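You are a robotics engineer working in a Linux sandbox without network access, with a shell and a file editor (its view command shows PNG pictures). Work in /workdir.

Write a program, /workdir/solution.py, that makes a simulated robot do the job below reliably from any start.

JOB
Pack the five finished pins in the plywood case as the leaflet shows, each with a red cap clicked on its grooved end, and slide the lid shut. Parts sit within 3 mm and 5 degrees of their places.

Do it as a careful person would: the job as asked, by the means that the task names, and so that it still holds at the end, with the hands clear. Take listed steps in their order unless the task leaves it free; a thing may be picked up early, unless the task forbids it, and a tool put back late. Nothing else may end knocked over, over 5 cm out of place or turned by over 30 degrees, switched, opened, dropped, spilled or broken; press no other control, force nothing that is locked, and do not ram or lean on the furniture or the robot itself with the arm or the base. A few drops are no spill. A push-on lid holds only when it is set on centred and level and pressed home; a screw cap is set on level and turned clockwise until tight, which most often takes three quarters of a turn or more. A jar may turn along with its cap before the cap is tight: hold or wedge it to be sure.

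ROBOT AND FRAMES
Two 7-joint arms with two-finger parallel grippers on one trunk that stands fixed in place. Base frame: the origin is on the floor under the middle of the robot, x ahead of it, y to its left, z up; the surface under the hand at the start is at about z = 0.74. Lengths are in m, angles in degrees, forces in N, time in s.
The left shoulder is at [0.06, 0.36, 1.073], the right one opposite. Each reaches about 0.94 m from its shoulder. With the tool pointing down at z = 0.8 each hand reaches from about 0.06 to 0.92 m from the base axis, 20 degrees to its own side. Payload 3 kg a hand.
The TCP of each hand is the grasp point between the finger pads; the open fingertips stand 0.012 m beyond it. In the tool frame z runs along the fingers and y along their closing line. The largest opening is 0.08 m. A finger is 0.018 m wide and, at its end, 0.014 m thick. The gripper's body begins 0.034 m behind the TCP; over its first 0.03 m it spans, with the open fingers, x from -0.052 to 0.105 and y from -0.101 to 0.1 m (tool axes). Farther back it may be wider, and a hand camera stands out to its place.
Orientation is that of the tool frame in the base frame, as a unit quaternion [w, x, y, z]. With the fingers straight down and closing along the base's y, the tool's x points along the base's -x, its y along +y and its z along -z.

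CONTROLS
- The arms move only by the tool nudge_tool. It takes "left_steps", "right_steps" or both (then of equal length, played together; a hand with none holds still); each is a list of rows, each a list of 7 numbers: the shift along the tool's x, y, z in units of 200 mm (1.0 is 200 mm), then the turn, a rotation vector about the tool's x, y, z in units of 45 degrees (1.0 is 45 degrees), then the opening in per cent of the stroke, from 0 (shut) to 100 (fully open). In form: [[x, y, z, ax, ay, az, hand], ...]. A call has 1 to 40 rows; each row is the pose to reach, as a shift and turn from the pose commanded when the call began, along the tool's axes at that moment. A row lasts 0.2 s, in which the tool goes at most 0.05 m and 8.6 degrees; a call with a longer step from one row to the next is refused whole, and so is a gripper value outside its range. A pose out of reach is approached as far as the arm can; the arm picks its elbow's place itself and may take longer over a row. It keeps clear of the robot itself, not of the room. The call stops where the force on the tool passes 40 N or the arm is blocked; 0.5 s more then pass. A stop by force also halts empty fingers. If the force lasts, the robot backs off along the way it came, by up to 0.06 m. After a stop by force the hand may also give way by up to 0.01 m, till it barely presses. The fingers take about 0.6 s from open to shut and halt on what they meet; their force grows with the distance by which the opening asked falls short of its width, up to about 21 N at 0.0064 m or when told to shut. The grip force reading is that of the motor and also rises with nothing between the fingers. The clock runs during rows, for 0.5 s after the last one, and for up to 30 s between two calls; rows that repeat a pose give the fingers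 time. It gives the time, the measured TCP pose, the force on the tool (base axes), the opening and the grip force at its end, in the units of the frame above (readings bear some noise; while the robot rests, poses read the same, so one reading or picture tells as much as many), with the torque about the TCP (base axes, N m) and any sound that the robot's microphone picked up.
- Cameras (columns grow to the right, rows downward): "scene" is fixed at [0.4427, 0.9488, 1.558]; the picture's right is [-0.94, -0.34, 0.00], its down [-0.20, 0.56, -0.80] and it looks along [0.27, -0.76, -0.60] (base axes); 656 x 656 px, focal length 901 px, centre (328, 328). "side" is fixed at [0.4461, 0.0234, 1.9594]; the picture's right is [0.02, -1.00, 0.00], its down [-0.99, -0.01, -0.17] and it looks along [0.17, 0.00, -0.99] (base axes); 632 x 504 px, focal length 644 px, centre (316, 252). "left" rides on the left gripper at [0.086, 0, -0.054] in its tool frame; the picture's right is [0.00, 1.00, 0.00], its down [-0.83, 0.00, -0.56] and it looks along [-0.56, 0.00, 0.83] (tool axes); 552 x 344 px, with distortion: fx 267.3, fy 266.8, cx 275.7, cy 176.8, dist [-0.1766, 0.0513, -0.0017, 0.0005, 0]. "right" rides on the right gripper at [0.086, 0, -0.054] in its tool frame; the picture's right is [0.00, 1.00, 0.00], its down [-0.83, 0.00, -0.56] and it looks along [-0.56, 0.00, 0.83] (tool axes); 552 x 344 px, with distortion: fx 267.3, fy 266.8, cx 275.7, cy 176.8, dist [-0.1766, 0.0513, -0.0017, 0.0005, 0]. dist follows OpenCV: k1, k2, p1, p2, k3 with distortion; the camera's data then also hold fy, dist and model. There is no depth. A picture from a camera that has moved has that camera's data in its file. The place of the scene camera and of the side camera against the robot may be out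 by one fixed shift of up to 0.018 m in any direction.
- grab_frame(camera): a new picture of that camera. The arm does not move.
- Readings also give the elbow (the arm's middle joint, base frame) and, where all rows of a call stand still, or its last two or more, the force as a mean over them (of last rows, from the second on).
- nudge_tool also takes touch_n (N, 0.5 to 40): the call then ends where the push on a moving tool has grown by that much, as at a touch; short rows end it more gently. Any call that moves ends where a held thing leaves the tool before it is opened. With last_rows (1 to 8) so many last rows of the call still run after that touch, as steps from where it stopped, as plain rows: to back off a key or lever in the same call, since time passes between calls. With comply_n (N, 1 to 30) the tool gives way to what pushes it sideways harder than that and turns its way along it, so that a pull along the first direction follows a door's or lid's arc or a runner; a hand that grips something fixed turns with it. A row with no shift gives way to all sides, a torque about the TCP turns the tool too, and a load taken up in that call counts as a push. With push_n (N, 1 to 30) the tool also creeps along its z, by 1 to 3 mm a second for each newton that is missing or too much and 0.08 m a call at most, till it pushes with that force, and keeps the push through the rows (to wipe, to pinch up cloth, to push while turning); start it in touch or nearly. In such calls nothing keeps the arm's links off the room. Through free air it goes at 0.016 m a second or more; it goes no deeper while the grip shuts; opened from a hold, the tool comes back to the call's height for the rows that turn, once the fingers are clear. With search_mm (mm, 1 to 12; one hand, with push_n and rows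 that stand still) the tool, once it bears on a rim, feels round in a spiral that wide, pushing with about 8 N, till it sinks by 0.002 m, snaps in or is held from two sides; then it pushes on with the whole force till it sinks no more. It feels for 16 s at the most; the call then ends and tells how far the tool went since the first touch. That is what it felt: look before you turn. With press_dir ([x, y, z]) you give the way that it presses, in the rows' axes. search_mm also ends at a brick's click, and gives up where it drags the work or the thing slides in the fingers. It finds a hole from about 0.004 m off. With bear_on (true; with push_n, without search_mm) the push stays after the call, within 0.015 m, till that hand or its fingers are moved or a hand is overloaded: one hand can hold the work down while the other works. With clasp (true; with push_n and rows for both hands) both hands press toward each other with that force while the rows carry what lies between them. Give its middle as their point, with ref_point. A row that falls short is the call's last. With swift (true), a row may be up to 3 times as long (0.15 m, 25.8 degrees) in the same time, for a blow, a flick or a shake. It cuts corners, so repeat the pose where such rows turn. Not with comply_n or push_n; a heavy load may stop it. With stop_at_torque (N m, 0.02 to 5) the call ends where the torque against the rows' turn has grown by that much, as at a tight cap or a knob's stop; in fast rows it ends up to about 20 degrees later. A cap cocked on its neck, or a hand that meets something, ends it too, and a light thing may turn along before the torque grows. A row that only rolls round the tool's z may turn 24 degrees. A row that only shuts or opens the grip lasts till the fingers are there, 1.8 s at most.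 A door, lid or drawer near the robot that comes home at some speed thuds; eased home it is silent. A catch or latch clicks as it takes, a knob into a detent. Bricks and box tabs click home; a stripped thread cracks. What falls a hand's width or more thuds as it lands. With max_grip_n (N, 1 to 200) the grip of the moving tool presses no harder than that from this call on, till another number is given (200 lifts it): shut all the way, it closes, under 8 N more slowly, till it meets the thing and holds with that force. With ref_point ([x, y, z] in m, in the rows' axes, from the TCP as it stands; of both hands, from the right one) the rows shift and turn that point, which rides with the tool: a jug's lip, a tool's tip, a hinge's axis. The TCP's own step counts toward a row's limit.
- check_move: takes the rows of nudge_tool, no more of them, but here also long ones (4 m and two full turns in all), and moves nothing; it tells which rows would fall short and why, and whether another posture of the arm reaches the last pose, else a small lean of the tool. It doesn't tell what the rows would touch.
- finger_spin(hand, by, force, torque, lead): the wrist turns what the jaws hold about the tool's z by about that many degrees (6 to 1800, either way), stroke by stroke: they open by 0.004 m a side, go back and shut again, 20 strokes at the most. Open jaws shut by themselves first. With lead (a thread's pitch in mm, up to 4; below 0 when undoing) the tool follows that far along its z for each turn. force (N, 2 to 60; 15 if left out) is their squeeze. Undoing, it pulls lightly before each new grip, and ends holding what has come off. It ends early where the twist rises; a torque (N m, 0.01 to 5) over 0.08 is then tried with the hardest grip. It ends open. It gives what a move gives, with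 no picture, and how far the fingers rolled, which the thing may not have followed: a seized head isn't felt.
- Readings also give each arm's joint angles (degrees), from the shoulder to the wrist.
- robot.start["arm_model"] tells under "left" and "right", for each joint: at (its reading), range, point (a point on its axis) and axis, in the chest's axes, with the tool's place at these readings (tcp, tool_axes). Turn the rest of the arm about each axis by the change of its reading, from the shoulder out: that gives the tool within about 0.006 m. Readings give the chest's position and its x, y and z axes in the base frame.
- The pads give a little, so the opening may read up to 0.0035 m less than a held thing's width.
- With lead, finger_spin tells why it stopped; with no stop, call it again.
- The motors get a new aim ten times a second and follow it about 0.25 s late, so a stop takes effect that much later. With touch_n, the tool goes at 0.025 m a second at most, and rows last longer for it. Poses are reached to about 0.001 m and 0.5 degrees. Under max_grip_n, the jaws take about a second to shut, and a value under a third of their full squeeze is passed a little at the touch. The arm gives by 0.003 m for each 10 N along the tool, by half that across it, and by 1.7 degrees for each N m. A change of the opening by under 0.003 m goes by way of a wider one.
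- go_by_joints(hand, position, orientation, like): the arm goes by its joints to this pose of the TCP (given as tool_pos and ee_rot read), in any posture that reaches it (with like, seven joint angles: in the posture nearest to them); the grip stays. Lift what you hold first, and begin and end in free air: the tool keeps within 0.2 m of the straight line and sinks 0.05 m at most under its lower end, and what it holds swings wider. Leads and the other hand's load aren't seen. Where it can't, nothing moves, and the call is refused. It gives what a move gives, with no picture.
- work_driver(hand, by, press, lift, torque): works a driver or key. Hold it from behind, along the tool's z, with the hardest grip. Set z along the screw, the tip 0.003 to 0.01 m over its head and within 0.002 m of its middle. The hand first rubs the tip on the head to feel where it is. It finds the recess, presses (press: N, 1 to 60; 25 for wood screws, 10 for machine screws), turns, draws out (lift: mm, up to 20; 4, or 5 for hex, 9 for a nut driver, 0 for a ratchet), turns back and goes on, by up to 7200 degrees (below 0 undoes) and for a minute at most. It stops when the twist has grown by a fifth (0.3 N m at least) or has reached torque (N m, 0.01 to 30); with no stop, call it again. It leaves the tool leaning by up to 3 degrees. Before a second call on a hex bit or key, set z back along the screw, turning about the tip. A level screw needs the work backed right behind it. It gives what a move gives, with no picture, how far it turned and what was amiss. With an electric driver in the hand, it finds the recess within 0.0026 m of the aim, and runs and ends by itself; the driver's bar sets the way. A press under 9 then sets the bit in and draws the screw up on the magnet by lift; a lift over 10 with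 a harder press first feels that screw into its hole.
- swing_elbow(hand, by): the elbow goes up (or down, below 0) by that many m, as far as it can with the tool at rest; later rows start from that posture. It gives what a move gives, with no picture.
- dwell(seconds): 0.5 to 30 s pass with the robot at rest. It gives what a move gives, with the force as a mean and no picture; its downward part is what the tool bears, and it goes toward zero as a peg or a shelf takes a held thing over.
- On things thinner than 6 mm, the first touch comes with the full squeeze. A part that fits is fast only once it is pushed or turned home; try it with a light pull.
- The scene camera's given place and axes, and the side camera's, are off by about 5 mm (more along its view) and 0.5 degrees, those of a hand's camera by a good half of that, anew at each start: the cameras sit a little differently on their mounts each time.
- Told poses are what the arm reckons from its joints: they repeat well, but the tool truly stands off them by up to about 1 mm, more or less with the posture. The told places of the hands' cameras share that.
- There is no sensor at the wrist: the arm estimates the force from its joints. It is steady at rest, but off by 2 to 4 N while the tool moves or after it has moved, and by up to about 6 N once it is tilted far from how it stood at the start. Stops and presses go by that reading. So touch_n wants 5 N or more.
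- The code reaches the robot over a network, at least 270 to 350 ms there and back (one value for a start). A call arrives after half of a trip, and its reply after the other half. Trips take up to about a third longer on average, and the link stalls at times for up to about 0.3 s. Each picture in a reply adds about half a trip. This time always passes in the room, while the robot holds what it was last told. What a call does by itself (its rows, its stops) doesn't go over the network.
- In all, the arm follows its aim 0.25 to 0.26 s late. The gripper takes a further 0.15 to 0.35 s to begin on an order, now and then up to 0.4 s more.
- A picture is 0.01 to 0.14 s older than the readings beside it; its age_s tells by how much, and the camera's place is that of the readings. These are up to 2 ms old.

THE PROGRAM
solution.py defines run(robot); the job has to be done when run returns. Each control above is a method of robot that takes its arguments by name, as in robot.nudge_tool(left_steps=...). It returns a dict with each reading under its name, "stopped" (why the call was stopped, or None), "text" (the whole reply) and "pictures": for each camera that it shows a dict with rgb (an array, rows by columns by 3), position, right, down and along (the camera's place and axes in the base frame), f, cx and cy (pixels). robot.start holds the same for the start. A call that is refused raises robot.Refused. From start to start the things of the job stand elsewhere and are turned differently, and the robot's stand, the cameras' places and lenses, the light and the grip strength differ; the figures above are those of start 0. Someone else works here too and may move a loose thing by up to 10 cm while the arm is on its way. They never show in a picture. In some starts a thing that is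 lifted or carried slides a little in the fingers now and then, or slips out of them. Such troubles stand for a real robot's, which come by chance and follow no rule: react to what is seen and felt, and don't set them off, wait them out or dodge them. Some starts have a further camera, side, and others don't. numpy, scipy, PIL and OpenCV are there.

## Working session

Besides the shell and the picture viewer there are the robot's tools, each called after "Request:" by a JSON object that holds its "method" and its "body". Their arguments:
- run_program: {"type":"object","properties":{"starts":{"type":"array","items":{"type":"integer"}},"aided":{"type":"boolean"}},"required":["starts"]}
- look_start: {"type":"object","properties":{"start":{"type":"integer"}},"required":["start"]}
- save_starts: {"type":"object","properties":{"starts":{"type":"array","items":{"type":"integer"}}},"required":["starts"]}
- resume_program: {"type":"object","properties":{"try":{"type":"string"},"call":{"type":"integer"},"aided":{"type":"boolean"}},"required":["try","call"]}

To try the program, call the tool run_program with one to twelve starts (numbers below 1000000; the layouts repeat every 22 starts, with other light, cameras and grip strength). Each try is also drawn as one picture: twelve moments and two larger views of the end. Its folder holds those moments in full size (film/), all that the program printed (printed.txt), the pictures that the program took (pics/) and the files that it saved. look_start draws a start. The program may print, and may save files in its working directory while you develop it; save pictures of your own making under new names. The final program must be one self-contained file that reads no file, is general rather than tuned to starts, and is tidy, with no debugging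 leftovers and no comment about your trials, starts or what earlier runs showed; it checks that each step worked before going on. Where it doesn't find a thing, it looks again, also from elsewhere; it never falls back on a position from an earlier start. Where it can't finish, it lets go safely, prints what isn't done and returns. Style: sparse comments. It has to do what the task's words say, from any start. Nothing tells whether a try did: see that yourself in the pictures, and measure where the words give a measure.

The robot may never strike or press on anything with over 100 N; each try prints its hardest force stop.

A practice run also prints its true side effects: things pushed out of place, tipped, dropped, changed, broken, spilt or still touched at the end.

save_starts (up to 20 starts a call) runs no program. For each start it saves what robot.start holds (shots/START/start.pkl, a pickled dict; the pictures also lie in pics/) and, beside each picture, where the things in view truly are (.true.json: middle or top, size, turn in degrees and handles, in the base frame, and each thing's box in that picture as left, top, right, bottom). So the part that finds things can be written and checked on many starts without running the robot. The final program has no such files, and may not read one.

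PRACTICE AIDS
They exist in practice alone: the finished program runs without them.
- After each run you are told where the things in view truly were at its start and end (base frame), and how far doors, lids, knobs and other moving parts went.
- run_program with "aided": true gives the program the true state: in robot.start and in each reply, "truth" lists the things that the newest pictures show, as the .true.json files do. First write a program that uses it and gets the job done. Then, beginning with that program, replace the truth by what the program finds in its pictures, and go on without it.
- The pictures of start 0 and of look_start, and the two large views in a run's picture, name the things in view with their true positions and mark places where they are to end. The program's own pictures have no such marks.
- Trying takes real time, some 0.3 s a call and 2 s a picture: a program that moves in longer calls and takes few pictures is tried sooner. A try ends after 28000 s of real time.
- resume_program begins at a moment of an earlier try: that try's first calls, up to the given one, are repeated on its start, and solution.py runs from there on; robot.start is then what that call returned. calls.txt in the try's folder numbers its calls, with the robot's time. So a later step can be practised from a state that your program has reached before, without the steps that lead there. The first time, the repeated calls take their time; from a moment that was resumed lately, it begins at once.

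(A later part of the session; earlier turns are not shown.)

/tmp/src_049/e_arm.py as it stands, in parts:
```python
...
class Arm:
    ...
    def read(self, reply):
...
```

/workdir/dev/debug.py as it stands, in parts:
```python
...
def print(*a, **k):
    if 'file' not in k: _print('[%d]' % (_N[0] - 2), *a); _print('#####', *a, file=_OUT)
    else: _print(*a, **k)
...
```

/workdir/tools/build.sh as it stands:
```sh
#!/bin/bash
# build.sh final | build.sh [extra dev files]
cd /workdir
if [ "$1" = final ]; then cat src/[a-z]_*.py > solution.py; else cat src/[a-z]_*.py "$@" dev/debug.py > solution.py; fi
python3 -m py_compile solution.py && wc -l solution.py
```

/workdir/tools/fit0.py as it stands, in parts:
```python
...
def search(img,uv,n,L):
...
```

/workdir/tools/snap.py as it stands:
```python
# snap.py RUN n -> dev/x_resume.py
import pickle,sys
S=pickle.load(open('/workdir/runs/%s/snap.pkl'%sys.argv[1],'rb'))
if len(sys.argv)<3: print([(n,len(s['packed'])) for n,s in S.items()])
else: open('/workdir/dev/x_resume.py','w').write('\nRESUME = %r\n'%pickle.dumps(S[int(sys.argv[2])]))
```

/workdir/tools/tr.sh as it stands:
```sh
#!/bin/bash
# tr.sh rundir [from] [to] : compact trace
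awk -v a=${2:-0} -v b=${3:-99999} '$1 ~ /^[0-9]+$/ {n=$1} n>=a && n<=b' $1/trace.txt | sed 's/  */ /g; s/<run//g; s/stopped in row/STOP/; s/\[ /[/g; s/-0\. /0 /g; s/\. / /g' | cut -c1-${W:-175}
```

```bash
cd /workdir && ./py tools/snap.py 049_start266 301 && ls -la dev/x_resume.py && tools/build.sh dev/x_resume.py && cat dev/debug.py && sed -n 295,306p runs/049_start266/calls.txt | cut -c1-200
```

```text
-rw-r--r-- 1 agent agent 4915 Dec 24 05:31 dev/x_resume.py
2071 solution.py


import pickle as _pk, sys as _sys, time as _time
np.set_printoptions(precision=1, suppress=True, linewidth=220)
_LOG = []; _OUT = open('trace.txt', 'w'); _N = [0]; _SNAP = {}; _JOB = [None]
def _where(depth=2):
    f = _sys._getframe(depth); names = []
    while f and len(names) < 3:
        n = f.f_code.co_name
        if not n.startswith(('_', '<')) and n not in ('move', 'play', 'go_by_joints', 'read', 'work', 'pack_next', 'look_from', 'refit'): names.append(n)
        f = f.f_back
    return '<'.join(names)
def note(*a):
    print(*a, file=_OUT); _OUT.flush()
def _show(p): return np.r_[p[:3, 3] - [0, 0, TABLE], untwist(p)[3:]]
_read, _look, _fit = Arm.read, Arm.look, fit
def _r(self, reply):
    _N[0] += 1
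    try: _read(self, reply)
    finally:
        y, l = self.yaw_and_lean(self.tool)
        note('%3d %5.1f' % (_N[0] - 2, reply['time_s']), self.side[0], _where(), self.tool[:3, 3] - [0, 0, TABLE], 'yaw %.1f' % y, l[:2], 'w %.1f' % self.opening,
             'F', np.array(reply[self.side + '_contact_force']), 'q', *self.joints.round().astype(int), self.heard, (self.stopped or '')[:130])
def _state(job):
    b = job.bench
    return dict(loose=[(t.kind, t.pose, t.score) for t in b.loose], packed=[SEATING.index(p) for p in b.packed], drawn=b.drawn, capped=b.capped, home=job.home,
                leads={k: list(v) for k, v in job.leads.items()}, arms=[(a.mount, a.table, a.jaws, a.load and (a.load.kind, a.load.grip, a.load.width, a.load.handy, a.load.pass_on)) for a in (job.left, job.right)])
def _l(self):
    before = self.tool; shot = _look(self); _N[0] += 1
    shot.number = _N[0] - 2
    _LOG.append(dict(n=shot.number, side=self.side, opening=self.opening, mount=self.mount, table=self.table, truth=_TRUTH[0], where=_where(), fits=[],
                     state=_JOB[0] and _state(_JOB[0])))
    shot.entry = _LOG[-1]
    note('%3d LOOK' % shot.number, self.side[0], _where(), 'drift', untwist(inv(before) @ self.tool)[:3])
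    return shot
_TRUTH = [None]
def _p(self):
    r = self.robot.grab_frame(camera=self.side); _TRUTH[0] = r.get('truth'); return r['pictures'][self.side]
Arm.picture = _p
_NAMES = {'case': ('case', 29), 'lid': ('lid', 12), 'beech comb': ('beech', 10), 'black comb': ('black', 8.5), 'cap': ('cap', 9), 'pin': ('pin', 75), 'capped pin': ('pin', 75)}
def _true(t):
    if not _TRUTH[0] or t.kind not in _NAMES: return ''
    name, h = _NAMES[t.kind]; c = apply(t.pose, (0, 0, h))
    T = [o for o in _TRUTH[0] if name in o['name']]
    if not T: return ''
    o = min(T, key=lambda o: np.linalg.norm(1000 * np.array(o['centre']) - c))
    return 'ERR %s tilt %s/%.0f' % (c - 1000 * np.array(o['centre']), o['tilt'], np.degrees(np.arccos(t.pose[2, 2].clip(-1, 1)))) + ('' if 'pin' in t.kind or t.kind == 'cap' else ' yaw %.1f' % (heading(t.pose) - o['yaw'] - 90))
def _tell(shots, t, guess, ab=np.eye(4)):
    for shot in shots:
        if hasattr(shot, 'entry'): shot.entry['fits'].append((t.kind, t.pose, t.score))
    note('      fit', _where(3), t.kind, _show(t.pose), 'd', untwist(inv(guess @ ab) @ t.pose @ ab), '%.2f' % t.score, _true(t))
    return t
def fit(shots, kind, guess, give, spans=None, about=ORIGIN, others=()):
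    t = _fit(shots, kind, guess, give, spans, about, others)
    f = _sys._getframe(1)
    if {f.f_code.co_name, f.f_back.f_code.co_name} & {'fit_held', 'refit', 'find_stray'}: return t
    return _tell(shots, t, guess, about)
_fit_held, _refit, _find_stray = fit_held, refit, find_stray
def fit_held(shot, kind, grip):
    t, s = _fit_held(shot, kind, grip)
    return _tell([shot], t, shot.tool @ grip, inv(grip) @ shift(z=4)), s
def refit(shot, thing, slack, others):
    return _tell([shot], _refit(shot, thing, slack, others), thing.pose, thing.shape.middle)
def find_stray(shots, table, kind, place, known):
    t0 = _time.time(); t = _find_stray(shots, table, kind, place, known)
    shots[-1].entry['stray'] = (kind, place, [(k.kind, k.pose) for k in known])
    note('      STRAY', kind, np.array(place), 'found' if t else 'none', '%.0fs' % (_time.time() - t0))
    return t and _tell(shots, t, t.pose)
Arm.read, Arm.look = _r, _l
_init, _next, _draw_back = Job.__init__, Job.pack_next, Job.draw_back
def _i(self, robot):
    _init(self, robot); _JOB[0] = self
    s = globals().get('RESUME')
    if s:
        s = _pk.loads(s); b = self.bench; _N[0] += s['n']
        b.loose, b.packed, b.drawn, b.capped, self.home, self.leads = [Thing(*t) for t in s['loose']], [SEATING[k] for k in s['packed']], s['drawn'], s['capped'], s['home'], s['leads']
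        for a, (mount, table, jaws, load) in zip((self.left, self.right), s['arms']):
            a.mount, a.table, a.jaws, a.load = mount, table, jaws, load and Load(*load[:3], *(load[3:] if len(load) > 4 else ()))
def _n(self):
    _SNAP[_N[0] - 2] = dict(_state(self), n=_N[0] - 2); note('      SNAP', _N[0] - 2, self.bench.todo()[0].kind, len(self.bench.packed))
    _next(self)
Job.__init__, Job.pack_next = _i, _n
_tackle, _hunt = Handler.tackle, Scout.hunt
def _snap(self, why):
    _SNAP[_N[0] - 2] = dict(_state(self), n=_N[0] - 2); note('      SNAP', _N[0] - 2, why)
def _t(self, things):
    if not things[0].stands(): _snap(self, 'tackle ' + things[0].kind)
    return _tackle(self, things)
def _h(self, kind):
    _snap(self, 'hunt ' + kind); return _hunt(self, kind)
Handler.tackle, Scout.hunt = _t, _h
_print = print
def print(*a, **k):
    if 'file' not in k: _print('[%d]' % (_N[0] - 2), *a); _print('#####', *a, file=_OUT)
    else: _print(*a, **k)
_run = run
def run(robot):
    try: _run(robot)
    finally: _pk.dump(_LOG, open('log.pkl', 'wb')); _pk.dump(_SNAP, open('snap.pkl', 'wb'))
295 716.5 s nudge_tool
296 718.4 s nudge_tool
297 720.5 s nudge_tool
298 724.5 s nudge_tool
299 724.9 s grab_frame
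300 734.2 s nudge_tool
301 736.0 s nudge_tool
302 737.7 s nudge_tool
303 740.1 s nudge_tool
304 740.5 s grab_frame
305 744.8 s nudge_tool
306 745.2 s grab_frame
```

Request:
{"method": "resume_program", "body": {"try": "049_start266", "call": 301}}

```text
start 266: the program ran to its end; ended at 994 s after 102 calls; force stops 0; side effects: none; picture: runs/051_start266/film.png
truly, at the start (base frame, m): plywood case middle [0.75, -0.029, 0.769], turned -82.0 degrees; beech comb middle [0.877, -0.288, 0.75], turned -85.0 degrees; black comb middle [0.84, 0.199, 0.748], turned -97.0 degrees; beech comb middle [0.811, -0.281, 0.75], turned -97.0 degrees; black comb middle [0.923, 0.235, 0.748], turned -112.0 degrees; finished steel pin middle [0.755, 0.339, 0.823], turned -98.0 degrees; finished steel pin middle [0.75, 0.294, 0.823], turned -98.0 degrees; finished steel pin middle [0.744, 0.25, 0.823], turned -98.0 degrees; finished steel pin middle [0.738, 0.205, 0.823], turned -98.0 degrees; finished steel pin middle [0.732, 0.161, 0.823], turned -98.0 degrees; sliding plywood lid middle [0.657, -0.329, 0.752], turned -65.0 degrees; red end cap middle [0.576, 0.327, 0.749], turned -120.0 degrees; red end cap middle [0.628, 0.324, 0.749], turned -62.0 degrees; red end cap middle [0.559, 0.199, 0.749], turned -92.0 degrees; red end cap middle [0.588, 0.137, 0.749], turned -122.0 degrees; red end cap middle [0.648, 0.147, 0.749], turned -53.0 degrees
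truly, at the end (base frame, m): plywood case middle [0.751, -0.032, 0.769], turned -82.0 degrees; beech comb middle [0.713, -0.037, 0.756], turned -82.0 degrees; black comb middle [0.713, -0.037, 0.775], turned -82.0 degrees; beech comb middle [0.788, -0.027, 0.756], turned -82.0 degrees; black comb middle [0.788, -0.027, 0.775], turned -82.0 degrees; finished steel pin middle [0.74, 0.031, 0.766], turned -82.0 degrees; finished steel pin middle [0.757, -0.095, 0.766], turned -82.0 degrees; finished steel pin middle [0.744, 0.0, 0.766], turned -82.0 degrees; finished steel pin middle [0.753, -0.064, 0.766], turned -82.0 degrees; finished steel pin middle [0.75, -0.032, 0.766], turned -82.0 degrees; sliding plywood lid middle [0.746, -0.032, 0.798], turned -82.0 degrees; red end cap middle [0.809, 0.041, 0.766], turned -82.0 degrees; red end cap middle [0.822, -0.055, 0.766], turned -82.0 degrees; red end cap middle [0.818, -0.023, 0.766], turned 98.0 degrees; leaflet middle [1.064, -0.099, 0.873], turned -84.0 degrees; long beech block middle [0.743, 0.25, 0.756], turned -97.0 degrees
```

```bash
cd /workdir && cat runs/051_start266/printed.txt; grep -v "fit \|LOOK" runs/051_start266/trace.txt | cut -c1-130 | head -50
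```

```text
 -1 736.0 l run<run [708.7 -34.6 165.5] yaw 6.2 [-0.2  0.3] w 19.2 F [ 0.3 -0.4 -0.5] q 38 50 -11 68 10 63 33  
  0 736.0 l run<run [709.1 -34.5 165.5] yaw 6.2 [-0.2  0.3] w 19.2 F [ 0.3 -0.4 -0.5] q 38 50 -11 68 10 63 33  
  1 736.0 r run<run [ 499.6 -480.7  308.1] yaw 0.0 [0.1 0.2] w 19.2 F [-1.7  0.3 -0.2] q 0 -14 -15 138 -4 57 -12  
  2 736.0 r run<run [ 499.5 -480.9  308.1] yaw 0.0 [0.1 0.2] w 19.2 F [-1.7  0.3 -0.2] q 0 -14 -15 138 -4 57 -12  
      SNAP 303 black comb 8
      SNAP 303 tackle black comb
304 750.1 l travel<park<go [498.6 479.7 308.5] yaw 0.1 [ 0.  -0.1] w 19.2 F [-1.3 -0.4  1. ] q 20 -18 -34 138 -12 57 -6  
305 754.4 r travel<go<grasp [608.3 -43.2  98.7] yaw 96.6 [-0.2  0.1] w 32.4 F [-1.2  0.9  0. ] q 22 33 8 108 -7 39 -62  
307 757.5 r grasp<slide_case<make_room [607.  -42.2  74.7] yaw 96.6 [ 0.2 -0.1] w 32.4 F [-1.1  0.5  0.1] q 22 36 8 108 -7 36 -62 
308 759.5 r grasp<slide_case<make_room [608.  -42.2  48.7] yaw 96.6 [ 0.2 -0.1] w 32.4 F [-0.1 -0.6  0.8] q 23 39 7 107 -8 34 -62 
309 761.0 r set_jaws<close_on<grasp [607.8 -42.   48.8] yaw 96.6 [-0.2  0.1] w 8.9 F [-0.7 -0.2  0.7] q 23 39 7 107 -8 35 -61  
310 764.1 r slide_case<make_room<tackle [ 548.5 -122.6   48.6] yaw 96.8 [ 0.1 -0.2] w 8.9 F [0.1 1.6 2. ] q 19 28 6 128 -7 24 -66 
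311 765.6 r set_jaws<let_go<slide_case [ 548.4 -122.9   47.6] yaw 96.8 [ 0.1 -0.2] w 28.8 F [-0.1  0.  -1.3] q 19 29 6 128 -7 24 -
312 767.5 r let_go<slide_case<make_room [ 548.4 -123.4   87.8] yaw 96.8 [ 0.1 -0.2] w 28.8 F [-1.1 -1.3 -0.6] q 18 23 8 129 -6 28 
313 769.1 r slide_case<make_room<tackle [ 601.7 -116.8  129.7] yaw 96.3 [0.2 0. ] w 28.8 F [ 0.3  0.3 -1.1] q 16 24 8 118 -5 38 -6
      SNAP 314 hunt black comb
315 775.8 r travel<park<go [ 499.9 -480.8  309. ] yaw 0.0 [0.1 0.2] w 28.8 F [ 0.3 -1.7 -1.1] q -8 -14 -7 138 -2 57 -14  
316 779.4 l travel<go<look_round [744.9  96.7 260.4] yaw -0.2 [-0.1  0. ] w 79.9 F [ 1.4 -1.1 -0.1] q 33 39 -18 74 12 69 15  
318 783.5 l travel<go<look_round [787.6 152.5 259.9] yaw -74.6 [ 0.3 -0. ] w 79.9 F [ 1.1 -0.4  0.5] q 19 44 -5 64 3 72 -60  
320 787.9 l travel<go<look_round [792.8 143.3 260. ] yaw -150.3 [-0.3  0.1] w 79.9 F [ 0.9 -0.7  0.5] q 13 46 5 60 -4 74 -132  
      STRAY black comb [802.7  97.2 770. ] found 6s
322 800.2 l travel<go<look_round [772.6  96.7 134.6] yaw 0.2 [ 0. -0.] w 79.9 F [-0.4  0.7 -0.6] q 32 53 -17 69 16 61 13  
324 804.9 l travel<go<look_round [795.  125.1 134.7] yaw -75.0 [0.2 0. ] w 79.9 F [0.4 0.5 0.8] q 20 55 -4 63 4 62 -59  
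326 808.9 l travel<go<look_round [807.2 118.1 134.5] yaw -150.0 [-0.2 -0.2] w 79.9 F [ 0.1 -2.  -0.1] q 14 59 7 56 -6 65 -130  
      STRAY black comb [802.5  96.7 770. ] found 6s
      SNAP 327 tackle black comb
328 820.8 l travel<go<grasp [786.8 101.1  64.6] yaw -20.7 [ 1.6 -0.6] w 37.0 F [-0.6  0.8  1.1] q 29 62 -14 62 13 57 -6  
330 823.5 l grasp<take<tackle [786.7 102.6  41.5] yaw -20.7 [ 1.6 -0.6] w 37.0 F [-0.6 -0.5 -0.1] q 28 65 -14 61 13 56 -6  
331 825.5 l grasp<take<tackle [788.6 103.   15. ] yaw -20.7 [ 1.6 -0.6] w 37.0 F [0.5 0.1 0.9] q 28 68 -13 58 13 55 -6  
332 827.0 l set_jaws<close_on<grasp [788.6 103.1  14.8] yaw -20.2 [ 1.7 -0.7] w 16.3 F [-0.1 -0.2  0.4] q 28 68 -13 58 13 55 -5  
333 828.7 l lift<take<tackle [788.8 103.2  54.7] yaw -20.2 [ 1.6 -0.6] w 16.3 F [ 0.5  0.  -0.5] q 28 64 -14 60 12 57 -5  
334 832.5 l travel<go<put_down [770.3  81.7  33.3] yaw 29.4 [ 0.2 -0.3] w 16.3 F [ 1.1 -0.3  0.3] q 34 64 -20 64 22 54 42  
335 834.4 l put_down<fetch<pack_comb [771.8  82.   15. ] yaw 30.3 [-0.1  0.2] w 16.3 F [ 0.1 -0.3  2.1] q 33 67 -19 62 22 55 42  
336 836.2 l set_jaws<let_go<put_down [771.5  82.   14. ] yaw 30.3 [-0.1  0.2] w 26.4 F [-0.6 -0.1  0.5] q 33 67 -19 62 22 54 42  
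337 838.1 l let_go<put_down<fetch [771.5  82.5  54.1] yaw 30.3 [-0.1  0.2] w 26.4 F [ 1.5 -0.1 -0.2] q 34 62 -20 64 21 57 42  
      SNAP 337 tackle black comb
338 840.4 l travel<go<grasp [743.4  65.7  63.5] yaw 30.2 [ 0. -0.] w 37.4 F [0.9 0.3 0.8] q 38 57 -21 74 22 53 43  
340 842.9 l grasp<take<tackle [743.5  66.   42.2] yaw 29.7 [-0.1 -0. ] w 37.4 F [0.8 0.1 0.8] q 38 59 -20 73 22 52 42  
341 845.0 l grasp<take<tackle [743.3  65.6  14.5] yaw 30.1 [-0.1 -0. ] w 37.4 F [-0.2 -0.4  0.4] q 37 63 -20 71 23 50 43  
342 846.5 l set_jaws<close_on<grasp [743.5  66.   14.1] yaw 30.3 [ 0.2 -0.2] w 16.3 F [ 0.5 -0.2  1. ] q 37 63 -20 71 23 50 43  
343 848.2 l lift<take<tackle [743.4  66.   54. ] yaw 30.3 [ 0.2 -0.2] w 16.3 F [0.6 0.6 1. ] q 38 58 -20 73 22 52 43  
344 852.3 l travel<go<hand_over [532.2  -0.8 201.3] yaw 0.1 [-44.8   0.2] w 16.3 F [ 1.  -0.2  1.9] q 34 14 -2 126 74 39 -29  
345 858.0 r travel<hand_over<fetch [ 610.  -113.2  284.7] yaw 154.0 [38.7 -1.4] w 36.0 F [-3.9  0.  -0.5] q 17 8 0 120 51 50 -171 
346 860.2 r travel<hand_over<fetch [627.7 -52.6 242.7] yaw 179.9 [45.   0.1] w 36.0 F [-2.3  0.4 -0.5] q 19 18 2 113 61 48 -202  
348 862.3 r hand_over<fetch<pack_comb [625.6 -35.7 221.6] yaw 177.3 [45.2 -1.2] w 36.0 F [-1.8 -0.3  0.8] q 20 21 3 113 64 45 -202
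349 864.3 r hand_over<fetch<pack_comb [626.7 -16.6 202.6] yaw 176.8 [44.6 -1.4] w 36.0 F [-2.4  1.   0. ] q 21 24 4 112 65 42 -201
350 865.8 r set_jaws<close_on<hand_over [626.7 -16.7 201.6] yaw 176.9 [44.8 -1.2] w 11.3 F [-2.   0.4  0.8] q 21 24 4 111 65 42 -2
351 867.3 l set_jaws<let_go<hand_over [532.1  -0.6 201.4] yaw 0.1 [-44.8   0.2] w 40.3 F [ 1.1 -0.4  0.6] q 34 14 -2 126 74 39 -29
352 869.3 l let_go<hand_over<fetch [531.7  41.9 244.4] yaw 0.1 [-44.8   0.2] w 40.3 F [ 0.9 -0.8  1. ] q 31 6 -4 130 68 43 -25  
353 873.2 l travel<park<hand_over [499.9 479.8 307.6] yaw 0.2 [-0.2 -0.1] w 40.3 F [0.4 0.7 1. ] q 6 -15 -20 138 -6 56 -10  
```

View /workdir/runs/051_start266/film.png

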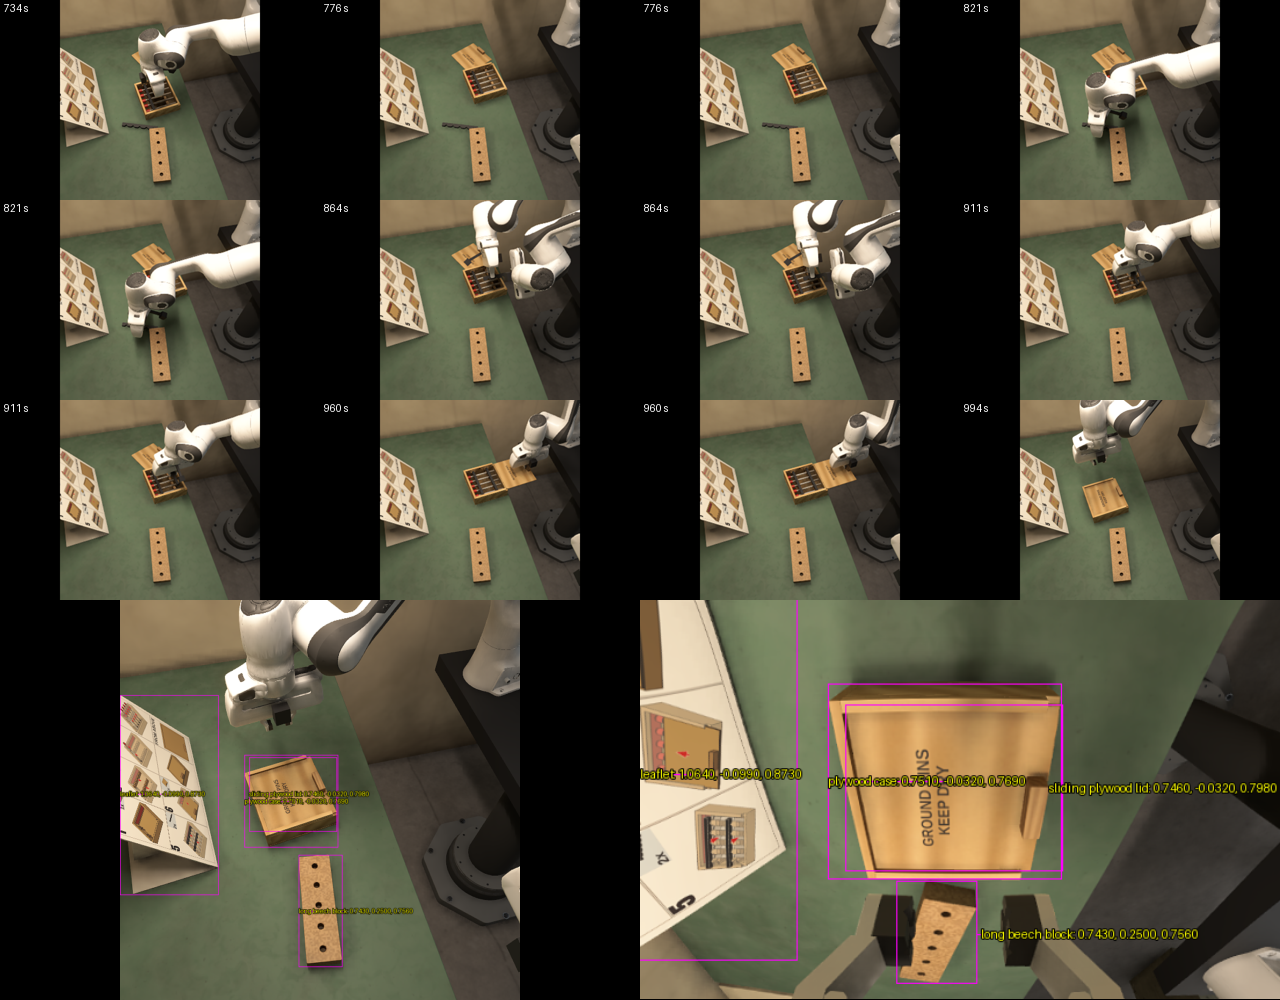

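```bash
cd /workdir && cat runs/049_start257/printed.txt runs/049_start262/printed.txt; W=190 tools/tr.sh runs/049_start257 34 50; echo ------; W=190 tools/tr.sh runs/049_start262 40 52
```

```text
[46] Setback: not all is in its place after the beech comb was let go.
[165] Setback: the capped pin has shifted in the fingers.
[280] Setback: the capped pin left the fingers.
[50] Setback: not all is in its place after the beech comb was let go.
[85] Setback: the fingers met something by the beech comb.
 34 LOOK r confirm<grasp<take drift [-0.1 0.3 0 ]
 fit confirm<grasp<take beech comb [802.2 -238.5 0 0 0 1.1] d [0.2 0.8 0 0 0 0.1] 0.84 
 35 73.8 r grasp<take<tackle [803.1 -254.5 49.3] yaw 90.9 [-0.6 0.1] w 31.9 F [0.5 -0.4 1 ] q -3 59 16 70 -18 53 -74 
 36 75.8 r grasp<take<tackle [802.4 -254.2 22.6] yaw 91.0 [0 0.2] w 31.9 F [0.5 -0.3 2 ] q -3 62 16 69 -18 51 -75 
 37 77.3 r set_jaws<close_on<grasp [802.6 -254.4 22.5] yaw 91.5 [-0.1 0.1] w 11.4 F [1.3 -0.8 1.7] q -3 62 16 69 -18 51 -75 
 38 78.9 r lift<take<tackle [802.5 -254.5 63.2] yaw 91.5 [-0.1 0.1] w 11.4 F [0.6 0.3 1.7] q -3 58 17 71 -17 54 -75 
 39 81.7 r travel<go<hover [720.2 -62.2 105.1] yaw 95.6 [0.3 0 ] w 11.4 F [-1.4 -2.5 1.2] q 9 49 20 82 -18 52 -62 
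 40 LOOK r hover<pack_comb drift [0.1 0.5 0 ]
 fit check_load<hover<pack_comb beech comb [718.4 -47 83.4 0.4 0.2 5.3] d [0.7 -0.1 -0.1 -0.1 0 0.3] 0.66 
 fit confirm<hover<pack_comb case [678.8 -50.8 0 0 0 5.9] d [-1.1 -0.3 0 0 0 0.1] 0.92 
 41 87.3 r lower_comb<pack_comb [718.6 -61.7 95.5] yaw 96.1 [7.6 0.6] w 11.0 F [-1 -2.7 2.6] q 4 49 24 86 -14 47 -66 
 42 93.8 r lower_comb<pack_comb [719.1 -64.8 43 ] yaw 96.3 [0.3 -0.6] w 11.0 F [-0.7 -2.1 3.1] q 10 54 18 82 -20 46 -62 STOP 29 (right hand): the force on the tool changed by as much as was 
 43 95.3 r set_jaws<let_go<pack_comb [718 -65.2 42.8] yaw 96.3 [0.2 -0.1] w 19.4 F [-0.7 -2 2.1] q 10 54 18 82 -20 47 -62 
 44 97.3 r let_go<pack_comb [717.9 -65.4 102.9] yaw 96.3 [0.2 -0.1] w 19.4 F [1.7 -1.7 -1.6] q 9 48 20 84 -18 51 -62 
 45 101.4 r pack_comb [697 -49.1 135.3] yaw 5.8 [-0.1 -0.5] w 19.4 F [0.4 0 -0.8] q 22 41 4 88 -4 51 22 
 46 LOOK r check_packed<pack_comb drift [0.4 -0.1 0.3]
 fit confirm<check_packed<pack_comb case [680.7 -52.9 0 0 0 5.2] d [1.7 -2.3 0 0 0 -0.7] 0.86 
 fit offset<sits<review beech comb [718.6 -50.1 0.7 -3.9 -0.2 5.2] d [0 0 -5.3 -3.9 0 0 ] 0.40 
##### Setback: not all is in its place after the beech comb was let go.
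 47 104.2 r set_jaws<let_go<draw_back [697 -49.1 135.1] yaw 5.8 [-0.1 -0.5] w 19.4 F [0.8 0.2 -0.7] q 22 41 4 88 -4 51 22 
 48 105.9 r let_go<draw_back [696.6 -48.8 165 ] yaw 5.8 [-0.1 -0.5] w 19.4 F [0.2 1.1 1.3] q 22 38 4 88 -4 54 22 
 49 107.5 r rise<draw_back [696.5 -48 224.9] yaw 5.8 [-0.1 -0.5] w 19.4 F [0.1 -2.1 0.9] q 22 34 5 86 -3 60 22 
 50 112.5 r travel<go<view [799.9 -330.7 259.5] yaw 89.8 [0.1 0.2] w 80.2 F [-0.3 -0.5 1 ] q -7 40 14 71 -9 70 -83 
------
 40 83.7 r set_jaws<close_on<grasp [810.3 -229.7 22 ] yaw -87.7 [-0.2 0 ] w 10.9 F [-0.2 0.5 1.1] q 18 65 -13 64 14 53 91 
 41 85.5 r lift<take<tackle [810.5 -230 61.8] yaw -87.7 [-0.2 0 ] w 10.9 F [1.4 0.9 1 ] q 19 60 -13 66 14 55 91 
 42 90.9 r travel<go<hover [737.2 -68.3 118.5] yaw 67.4 [0.1 -0.1] w 10.9 F [-0.8 1.2 -1.7] q 13 49 14 78 -13 55 -38 
 43 92.9 r travel<go<hover [727.4 -46.1 105 ] yaw 90.0 [0 -0.2] w 10.9 F [0.4 1.7 -0.9] q 12 51 18 78 -17 54 -56 
 44 LOOK r hover<pack_comb drift [-0.1 0.2 -0.2]
 fit check_load<hover<pack_comb beech comb [727.3 -29.7 83.5 0 -0.2 0 ] d [-0.3 -0.1 -0.3 0 0 0 ] 0.68 
 fit confirm<hover<pack_comb case [688.7 -30.3 0 0 0 0 ] d [-0.8 -0.4 0 0 0 0 ] 0.96 
 45 99.0 r lower_comb<pack_comb [727.2 -47 94.8] yaw 90.1 [7.8 0.2] w 10.9 F [-1.4 1.9 0.1] q 7 51 22 81 -13 48 -61 
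 46 105.6 r lower_comb<pack_comb [727.5 -49.6 42.5] yaw 90.2 [0.2 0.2] w 10.9 F [0 1 2.] q 13 57 16 76 -18 50 -56 STOP 29 (right hand): the force on the tool changed by as much as was asked;
 47 107.0 r set_jaws<let_go<pack_comb [726.2 -49.2 42.6] yaw 90.1 [0.2 0.2] w 19.1 F [-0.7 0.6 0.8] q 13 57 16 76 -18 50 -56 
 48 109.0 r let_go<pack_comb [726.3 -49.6 102.2] yaw 90.1 [0.2 0.1] w 19.1 F [0.6 0.7 -2.3] q 12 51 18 78 -17 54 -57 
 49 113.0 r pack_comb [706.5 -30.6 135.5] yaw 0.1 [-0.2 0 ] w 19.1 F [0.4 0.8 0.2] q 25 44 3 82 -2 54 28 
 50 LOOK r check_packed<pack_comb drift [-0.2 0.3 -0.2]
 fit confirm<check_packed<pack_comb case [690.4 -31.6 0 0 0 -0.9] d [1.7 -1.3 0 0 0 -0.8] 0.92 
 fit offset<sits<review beech comb [728.4 -32.9 1.9 -3.8 0 -0.9] d [0 0 -4.1 -3.8 0 0 ] 0.41 
##### Setback: not all is in its place after the beech comb was let go.
 51 115.8 r set_jaws<let_go<draw_back [706.5 -30.6 135.4] yaw 0.2 [-0.2 0 ] w 19.1 F [0.5 0.7 -0.2] q 25 44 3 82 -2 54 28 
 52 117.4 r let_go<draw_back [706.7 -30.3 165 ] yaw 0.2 [-0.2 0 ] w 19.1 F [-0.5 0 -0.5] q 25 42 3 81 -2 57 28 
```

```bash
cd /workdir && cat src/e_arm.py
```

```text
# ---------------------------------------------------------------- the arms

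class Setback(Exception):
    """A step went wrong in a way that another attempt may mend; it may put a thing's place in doubt."""

    def __init__(self, reason, doubted=None):
        super().__init__(reason)
        self.doubted = doubted


class Impasse(Exception):
    """The job cannot go on."""


@dataclass
class Load:
    """What a hand holds, and its pose in the tool's frame. A handy load can be packed as it is held."""
    kind: str
    grip: np.ndarray
    width: float
    handy: bool = True
    pass_on: bool = False


HAND_BOXES = [((-24, -102, -50), (24, 102, -34)), ((-35, -104, -130), (35, 104, -50)), ((-53, -25, -130), (0, 25, -55)),
              ((0, -22, -130), (106, 22, -34)), ((-60, -60, -270), (60, 60, -130))]
FINGER_STEPS = [(15, -6, 12), (19, -12, -6), (23, -18, -12), (27, -34, -18)]
WRIST_BACK, WRIST_ASIDE, EASY_STRETCH, FULL_STRETCH = 207.0, 88.0, 692.0, 711.0
CAMERA_PLACE = (86.25, 0.0, -54.0)


def hand_boxes(opening):
    return np.array(HAND_BOXES + [((-9.5, low, z0), (9.5, low + thick, z1)) for thick, z0, z1 in FINGER_STEPS
                                  for low in (opening / 2, -opening / 2 - thick)])


def clearance(tool, opening, points):
    """The least distance from the hand to the points."""
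    points = points[np.linalg.norm(points - apply(tool, (0, 0, -90)), axis=1) < 180]
    if not len(points):
        return np.inf
    low, high = np.moveaxis(hand_boxes(opening)[:, :, None], 1, 0)
    local = apply(inv(tool), points)
    beyond = np.maximum(low - local, local - high)
    return float((np.linalg.norm(beyond.clip(0), axis=2) + beyond.max(2).clip(None, 0)).min())


def over_table(tool, opening):
    """The height of the hand's lowest point."""
    return tool[2, 3] - TABLE + (hand_boxes(opening) * tool[2, :3]).min(1).sum(1).min()


class Arm:
    def __init__(self, robot, side):
        self.robot, self.side, self.sign = robot, side, 1 if side == 'left' else -1
        self.model, self.chest = robot.start['arm_model'][side], shift(*1000 * np.array(robot.start['chest position']))
        self.chest[:3, :3] = np.array(robot.start['chest axes']).T
        self.shoulder = apply(self.chest, 1000 * np.array(self.model['point'][0]))
        self.mount, self.table, self.load, self.jaws = ORIGIN, None, None, 80.0
        self.rest = on_table(500, 480 * self.sign) @ shift(z=310) @ DOWN
        self.skew = np.zeros(3)
        self.read(robot.start)
        # The readings and the camera's told places differ by a small shift that is fixed in the base frame.
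        told = Shot.told_pose(robot.start['pictures'].get(side) or self.picture())
        self.skew[:2] = (told[:3, 3] - apply(self.tool, CAMERA_PLACE))[:2].clip(-1.5, 1.5)
        self.camera = inv(shift(*self.skew) @ self.tool) @ told
        self.read(robot.start)

    def read(self, reply):
        w, x, y, z = reply[self.side + '_ee_rot']
        self.tool = shift(*1000 * np.array(reply[self.side + '_tool_pos']) + self.skew)
        self.tool[:3, :3] = Rotation.from_quat([x, y, z, w]).as_matrix()
        self.opening, self.joints = 1000 * reply[self.side + '_width'], np.array(reply[self.side + '_joint angles'])
        self.stopped, self.heard = reply.get('stopped'), str(reply.get('heard') or '')
        if self.load and self.opening < self.load.width - 3.5:
            fallen, self.load = self.held(), None
            raise Setback(f'the {fallen.kind} left the fingers', fallen)

    def held(self):
        return Thing(self.load.kind, self.tool @ self.load.grip)

    def holding(self, pose):
        """The tool's pose that puts the load at a pose."""
        return pose @ inv(self.load.grip)

    def picture(self):
        return self.robot.grab_frame(camera=self.side)['pictures'][self.side]

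    def look(self):
        picture = self.picture()
        self.tool = Shot.told_pose(picture) @ inv(self.camera)
        shot = Shot(picture, self.tool, self.opening, self.mount)
        if self.table is None:
            self.table = table_colour(shot)
        return shot

    def stretch(self, tool):
        """How far the wrist has to be from the shoulder for a pose."""
        x, y, z = apply(inv(tool), self.shoulder)
        return float(np.hypot(np.hypot(x, y) - WRIST_ASIDE, z + WRIST_BACK))

    def inward(self, tool):
        """How far a slanted tool points to the inside of the way from the shoulder to the wrist."""
        return self.sign * (self.outward(tool) - bearing(tool[:, 2]))

    def outward(self, tool):
        return bearing(apply(tool, (0, 0, -WRIST_BACK)) - self.shoulder)

    def reaches(self, tool, stretch=EASY_STRETCH + 6):
        # The wrist bends back only a little, so near the shoulder a steep slant has to point outward.
        low, high = (-45, 45) if self.stretch(tool) > 640 else (-100, -35)
        if tool[2, 2] > -0.55 or self.stretch(tool) > stretch or tool[2, 2] > -0.8 and not low < self.inward(tool) < high:
            return False
        yaw = self.sign * self.yaw_and_lean(tool)[0]
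        return -228 < yaw < 108 and -195 < yaw - self.sign * self.outward(tool) < 105

    def wound_up(self):
        return bool(np.abs(self.joints[[0, 2]]).max() > 55)

    def at_a_limit(self):
        return bool(np.abs(self.joints[:, None] - self.model['range']).min() < 3)

    def play(self, steps, **options):
        rows = [[*map(float, step / [200, 200, 200, 45, 45, 45]), self.jaws / 0.8] for step in steps]
        try:
            self.read(self.robot.nudge_tool(**{self.side + '_steps': rows}, **options))
        except self.robot.Refused as refusal:
            raise Setback(f'the {self.side} arm refused a move ({refusal})') from None

    def move(self, *poses, step=42.0, touch=None, **options):
        """Go straight through the poses. False if a touch that was felt for ended it."""
        path, last = [], self.tool
        for pose in poses:
            gap = untwist(inv(last) @ pose)
            count = int(max(np.linalg.norm(gap[:3]) / step, np.linalg.norm(gap[3:]) / 7.5)) + 1
            path += [blend(last, pose, (k + 1) / count) for k in range(count)]
            last = pose
        if touch:
            options['touch_n'] = touch
        else:
            path += [last] * 2
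        short = False
        while path:
            steps = [untwist(inv(self.tool) @ pose) for pose in path[:40]]
            count = next((k for k, s in enumerate(steps) if np.linalg.norm(s[3:]) > 160), len(steps))
            self.play(steps[:count], **options)
            miss, was_short = gaps(self.tool, path[count - 1]), short
            short = np.any(miss > (7, 4))
            if touch and (self.stopped or short):
                return False
            if self.stopped or short and (was_short or np.any(miss > (20, 7))):
                raise Setback(f'the {self.side} arm did not get there ({self.stopped})')
            path = path[count - short:]
        return True

    def settle(self, goal, within=0.3):
        for _ in range(4):
            miss = untwist(inv(self.tool) @ goal)
            if np.linalg.norm(miss[:2]) < within and abs(miss[2]) < 3 * within and np.abs(miss[3:]).max() < within:
                return
            self.move(goal, step=15)

    def set_jaws(self, opening):
        self.jaws = min(float(opening), 80.0)
        if opening:
            self.load = None
        self.play([np.zeros(6)])

    def close_on(self, load):
        self.set_jaws(0)
        if abs(self.opening - load.width + 0.5) > 2:
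            raise Setback(f'the fingers did not close on the {load.kind}')
        self.load = load

    def let_go(self, wider, back=40.0):
        self.set_jaws(self.opening + wider)
        self.move(self.tool @ shift(z=-15), self.within_reach(self.tool @ shift(z=-back)), step=20)

    def within_reach(self, pose):
        inward = unit(np.r_[(self.shoulder - pose[:3, 3])[:2], 0])
        return shift(*1.3 * inward * max(0.0, self.stretch(pose) - FULL_STRETCH + 8)) @ pose

    def rise(self, level):
        if self.tool[2, 3] < level - 1:
            self.move(self.within_reach(raised(self.tool, level - self.tool[2, 3])))

    def yaw_and_lean(self, tool):
        """A pose as a yaw within the wrist's range and a lean from pointing down."""
        up = -tool[:3, 2]
        lean = unit(np.cross([0, 0, 1], up)) * np.degrees(np.arccos(up[2].clip(-1, 1)))
        middle = -60 * self.sign
        return (heading(turn(*-lean) @ tool @ DOWN) - middle + 180) % 360 - 180 + middle, lean

    def travel(self, goal, level):
        """Up to the level, across with the wrist turning the way it can, and down to the goal."""
        start, end = (pose[:3, 3].clip([-np.inf, -np.inf, level], None) for pose in (self.tool, goal))
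        (yaw0, lean0), (yaw1, lean1) = self.yaw_and_lean(self.tool), self.yaw_and_lean(goal)
        parts = np.linspace(0, 1, int(abs(yaw1 - yaw0) / 60) + 2)
        across = [at(start + t * (end - start), turn(*lean0 + t * (lean1 - lean0)) @ turn(z=yaw0 + t * (yaw1 - yaw0)) @ DOWN)
                  for t in parts]
        self.move(*map(self.within_reach, across[int(self.tool[2, 3] >= level):]), goal)

    def forward(self, joints):
        pose = shift(*1000 * np.array(self.model['tcp']))
        pose[:3, :3] = np.array(self.model['tool_axes']).T
        for point, axis, change in list(zip(self.model['point'], self.model['axis'], joints - self.model['at']))[::-1]:
            hinge = shift(*1000 * np.array(point))
            pose = hinge @ turn(*change * unit(np.array(axis))) @ inv(hinge) @ pose
        return self.chest @ pose

    def swing(self, goal, posture, hops=2):
        """Change the arm's posture by its joints, in hops along the straight way to the goal."""
        start, first = self.tool[:3, 3], self.joints
        for part in np.arange(1, hops + 1) / hops:
            like = first + part * (np.array(posture) - first)
            pose = goal if part == 1 else at(start + part * (goal[:3, 3] - start), self.forward(like))
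            x, y, z, w = Rotation.from_matrix(pose[:3, :3]).as_quat()
            try:
                self.read(self.robot.go_by_joints(hand=self.side, position=(pose[:3, 3] / 1000).tolist(),
                                                  orientation=[w, x, y, z], like=like.tolist()))
            except self.robot.Refused as refusal:
                if hops > 4:
                    raise Setback(f'the {self.side} arm cannot change its posture ({refusal})') from None
                return self.swing(goal, posture, hops + 1)
            if self.stopped:
                raise Setback(f'the {self.side} arm did not get there ({self.stopped})')
```

```bash
cd /workdir && cat tools/comb_stat.py; python3 - <<'EOF'
import glob,re
for d in sorted(glob.glob('runs/04[289]_start*')):
    L=open(d+'/trace.txt').read().split('\n')
    out=[]
    for i,l in enumerate(L):
        if 'check_load<hover<pack_comb beech' in l:
            seg=L[i:i+14]
            hov=[s for s in seg if 'confirm<hover<pack_comb case' in s]
            low=[s for s in seg if 'lower_comb<pack_comb' in s]
            chk=[s for s in seg if 'confirm<check_packed<pack_comb case' in s]
            if hov and low and chk:
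                def dd(s): return [float(x) for x in re.search(r' d \[(.*?)\]',s).group(1).split()]
                z=float(re.search(r'\[(.*?)\]',low[-1]).group(1).split()[2])
                h,c=dd(hov[0]),dd(chk[0])
                out.append('z%5.1f hov %4.1f %4.1f %4.1f chk %4.1f %4.1f %4.1f'%(z,h[0],h[1],h[5],c[0],c[1],c[5]))
    print(d[-3:],' | '.join(out))
EOF
```

```text
import re,sys,numpy as np
num=lambda s:[float(x) for x in re.findall(r'-?\d+\.?\d*',s)]
for r in sys.argv[1:]:
    L=open(r+'/trace.txt').read().split('\n'); out=None
    for l in L:
        br=re.findall(r'\[([^\]]*)\]',l)
        if 'check_load<hover<pack_comb black' in l: comb=num(br[0]); d=num(br[1]); out=''
        elif out is not None and 'confirm<hover<pack_comb' in l:
            c=num(br[0]); a=np.radians(c[5]); R=np.array([[np.cos(a),np.sin(a)],[-np.sin(a),np.cos(a)]])
            slot=38*np.sign((R@(np.array(comb[:2])-c[:2]))[0]); out='%s %s y%3.0f q1=%s g[%.1f %.1f %.1f] '%(r[-3:],'far ' if slot>0 else 'near',c[5],'',d[0],d[1],d[5])
        elif out is not None and ' l lower_comb' in l:
            p=num(br[0]); q=R@(np.array(p[:2])-c[:2]); out+='(%.1f %.0f %.0f%s)'%(q[0]-slot,q[1],p[2],'!' if 'stopped' in l else '')
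        elif out is not None and 'confirm<check_packed<pack_comb' in l: out+=' case %s'%np.array(num(br[1]))[[0,1,5]]; print(out); out=None
        elif out is not None and '#####' in l: print(out,l); out=None
232 z 28.4 hov  0.2 -0.1  0.1 chk  1.5 -4.1  0.2 | z 27.5 hov -0.9  0.5  0.0 chk  0.0 -3.1  0.3
233 z 28.7 hov -0.3  0.0  0.2 chk  1.9 -2.8 -0.2 | z 27.9 hov -1.6  0.1 -0.1 chk  1.0 -2.0  0.1
234 z 28.1 hov -0.4  0.0  0.1 chk  1.0 -3.1 -0.2 | z 27.9 hov -0.2 -0.3  0.1 chk -0.4 -3.0  0.7
235 z 27.5 hov -0.7 -0.0  0.0 chk -0.1 -2.6 -0.2 | z 27.4 hov -0.0 -0.2  0.1 chk  0.1 -3.4  0.4
236 z 28.0 hov  0.0 -0.5  0.1 chk  1.4 -3.0 -0.4 | z 27.8 hov -0.9  0.2  0.5 chk  0.9 -2.7  0.2
237 z 28.5 hov -0.5 -0.1  0.0 chk  1.3 -3.9 -0.1 | z 28.2 hov -0.5  0.7  0.0 chk  0.2 -3.0  0.4
238 z 29.9 hov  0.4 -0.0 -0.2 chk  0.1 -2.7  0.4 | z 27.9 hov  1.4  0.0 -0.0 chk  0.1 -3.2  0.3
239 z 26.2 hov -1.1 -0.3  0.1 chk -0.0 -2.6 -0.4 | z 28.3 hov -0.1  0.3 -0.2 chk -0.2 -3.0  0.2
240 z 25.9 hov -0.0  0.2  0.1 chk  0.1 -3.2 -0.4 | z 27.6 hov  0.6  0.9  0.1 chk -0.5 -3.3  0.2
241 z 28.2 hov -1.1  0.1  0.0 chk  1.3 -3.5 -0.1 | z 27.4 hov -0.8  0.7  0.0 chk  0.0 -3.2  0.2
242 z 27.9 hov -0.6 -0.4  0.1 chk  0.4 -3.4  0.0 | z 28.0 hov -0.5  0.1 -0.0 chk  0.2 -3.7 -0.3
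243 z 26.9 hov -0.1 -0.1  0.0 chk -0.9 -3.5 -0.2 | z 28.2 hov  0.2  0.4  0.0 chk -0.3 -3.0  0.3
244 z 28.0 hov -0.2  0.2  0.1 chk  1.1 -3.8 -0.0 | z 28.2 hov -1.2  0.3  0.0 chk  0.4 -2.6  0.1
245 z 29.0 hov  0.0 -0.2  0.2 chk  2.0 -2.9 -0.0 | z 28.7 hov -0.7 -0.2  0.1 chk  0.4 -2.4  0.1
246 z 28.2 hov -1.0  0.1  0.0 chk  0.6 -3.9 -0.1 | z 28.3 hov  0.1 -1.5  0.0 chk -0.0  4.4 -0.2
247 z 28.1 hov -0.9  0.2 -0.0 chk  0.8 -3.0 -0.1 | z 27.9 hov -0.5  0.2 -0.1 chk  0.2 -2.0  0.5
248 z 27.8 hov -0.5 -0.4  0.1 chk  0.6 -3.7 -0.3 | z 28.0 hov -0.8  0.3  0.0 chk  0.7 -3.4  0.1
249 z 28.4 hov -0.1 -0.0  0.0 chk  1.6 -2.4 -0.1 | z 42.8 hov -0.6 -0.9 -0.1 chk -0.1 -1.6  0.6 | z 42.5 hov -0.4 -0.9 -0.3 chk  0.4 -1.1  0.6
250 z 28.2 hov -1.0 -0.3  0.0 chk  0.5 -4.1 -0.4 | z 28.1 hov  0.0  0.6  0.0 chk  0.9 -3.5  0.3
251 z 27.7 hov  0.4 -0.8  0.1 chk  0.2 -4.3 -0.3 | z 27.6 hov -0.7  0.6 -0.0 chk  0.5 -3.7  0.4
252 z 27.9 hov  0.3  0.0  0.1 chk  1.6 -3.7 -0.3 | z 28.1 hov -1.0  0.6 -0.0 chk -0.2 -2.8  0.3
253 z 28.1 hov -1.1 -0.4  0.0 chk -0.0 -2.5 -0.2 | z 27.6 hov -0.2 -0.1  0.0 chk -0.4 -2.6  0.3
254 z 28.2 hov  0.3 -0.1  0.1 chk  1.1 -2.8 -0.4 | z 28.0 hov -0.9 -0.1  0.2 chk -0.1 -3.6  0.4
255 z 28.3 hov -0.5  0.3  0.0 chk  0.3 -3.0 -0.1 | z 28.7 hov -0.3 -0.4  0.2 chk -0.3 -2.5  0.4
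256 z 28.3 hov -0.5 -0.2  0.1 chk  0.1 -2.5 -0.3 | z 28.1 hov  0.3 -0.4  0.0 chk  0.9 -2.1  0.1
257 z 43.0 hov -1.1 -0.3  0.1 chk  1.7 -2.3 -0.7 | z 28.4 hov -0.5  0.2 -0.1 chk -0.4 -2.8 -0.3 | z 28.2 hov -0.4 -0.2  0.2 chk -0.1 -2.7  0.2
258 z 27.8 hov -0.4 -0.5  0.1 chk  0.7 -3.4 -0.3 | z 28.1 hov  0.1  0.7  0.1 chk  0.2 -3.1  0.5
259 z 28.9 hov  0.9 -0.1  0.0 chk  1.2 -3.6 -0.3 | z 42.8 hov -1.0  0.3 -0.0 chk  0.1 -1.7 -0.2
260 z 28.1 hov -0.8 -0.1  0.1 chk  0.4 -1.9 -0.1 | z 27.4 hov -0.8 -0.5  0.1 chk -0.0 -2.8  0.2
261 z 28.2 hov  0.2 -0.2  0.2 chk  1.7 -2.8  0.2 | z 27.8 hov -0.9 -0.2 -0.1 chk  0.3 -2.9  0.4
262 z 42.5 hov -0.8 -0.4  0.0 chk  1.7 -1.3 -0.8 | z 28.4 hov -0.8  0.2 -0.0 chk  0.2 -3.3  0.0 | z 27.7 hov  0.1  0.1  0.0 chk  0.2 -2.6 -0.0
263 z 27.5 hov -1.0 -0.6  0.1 chk  0.5 -3.3 -0.0 | z 26.8 hov -0.7  0.6 -0.0 chk -0.1 -3.2  0.3
264 z 27.4 hov -1.2 -0.1 -0.1 chk  0.6 -4.4 -0.1 | z 28.3 hov -0.6  0.9 -0.0 chk  0.0 -3.5  0.2
265 z 27.7 hov  0.2 -0.0  0.1 chk  0.8 -4.2  0.1 | z 27.8 hov -1.2  1.3 -0.0 chk -0.4 -3.3  0.4
266 z 27.2 hov -0.1 -0.1  0.1 chk  0.4 -3.4 -0.2 | z 28.5 hov -0.3  0.6  0.0 chk -0.3 -3.3  0.5
267 z 28.6 hov -0.2  0.0  0.1 chk  1.2 -3.1 -0.3 | z 27.9 hov -0.5 -0.2 -0.0 chk  0.6 -2.8  0.1
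```

```bash
cd /workdir && cat dev/x_ins.py dev/x_cfg.py; ./py tools/snap.py 049_start257; ./py tools/snap.py 049_start262; cat tools/ed.py
```

```text
def _truth(case):
    T = _TRUTH[0]; c = [o for o in T if 'case' in o['name']][0]
    P = shift(*1000 * np.array(c['centre'][:2]), TABLE) @ turn(z=c['yaw'] + 90)
    return [(*apply(inv(P), 1000 * np.array(o['centre'])).round(1).tolist(), o['tilt'], round((o['yaw'] - c['yaw'] + 90) % 180 - 90)) for o in T if 'black' in o['name'] and abs(apply(inv(P), 1000 * np.array(o['centre']))[0] - _SLOT[0]) < 20]
_SLOT = [0]
_lower = Job.lower_comb
def _lw(self, arm, case, part):
    p = _lower(self, arm, Thing('case', case.pose @ shift(*_OFF[0])), part); st = bool(arm.stopped); arm.look()
    note('   TRY', _TAG[0], 'proud %.1f' % p, st, _truth(None)); _OFF[0] = (0, 0)
    return p
Job.lower_comb = _lw; _OFF = [(0, 0)]; _TAG = ['']
def _work(self):
    for place, k, v, off in TESTS:
      part = SEATING[k]; _SLOT[0] = part.pose[0, 3]; _OFF[0] = off; _TAG[0] = (k, v, off); globals().get('_V', [0])[0] = v
      try:
        self.account(); case = self.bench.one('case')
        if place and not self.bench.all('black comb'):
            arm = self.right; self.grasp(arm, case); case.pose = on_table(*place); arm.move(raised(arm.holding(case.pose), 0.5), step=12)
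            arm.let_go(20); arm.move(case.pose @ across(arm, -30, 0, 130)); self.bench.confirm(arm, case, 12); note('   PLACE', place)
        if self.bench.all('black comb'): part = [p for p in SEATING[7:9] if p not in self.bench.packed][0]; _SLOT[0] = part.pose[0, 3]; _TAG[0] = (SEATING.index(part), v, off)
        if part in self.bench.packed:
            self.bench.packed.remove(part); self.bench.loose.append(Thing(part.kind, self.bench.one('case').pose @ part.pose))
        before = self.bring_case().pose
        try: self.pack_comb(part)
        finally: note('   REP after', _truth(None), 'case', untwist(inv(before) @ self.bench.one('case').pose)[[0, 1, 5]])
      except Setback as s:
        print('SETBACK', s); self.draw_back()
        if s.doubted: self.doubt(s.doubted)
        self.empty_hands()
    raise Impasse('test')
Job.work = _work
BIND_AT = -66
[(22, 0), (51, 0), (63, 0), (77, 1), (101, 2), (134, 3), (171, 3), (185, 4), (218, 5), (251, 6), (283, 6), (298, 6), (302, 6), (314, 6), (329, 7), (344, 8), (368, 9)]
[(20, 0), (55, 0), (67, 0), (81, 1), (88, 1), (100, 1), (116, 2), (150, 3), (185, 4), (221, 5), (255, 6), (291, 7), (318, 8), (353, 9)]
def sub(f,a,b,c=1):
    f='/workdir/'+f; s=open(f).read(); assert a in s,(f,a); open(f,'w').write(s.replace(a,b,c))
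def between(f,a,b,new):
    f='/workdir/'+f; s=open(f).read(); i=s.index(a); j=s.index(b,i) if b else len(s); open(f,'w').write(s[:i]+new+s[j:])
```

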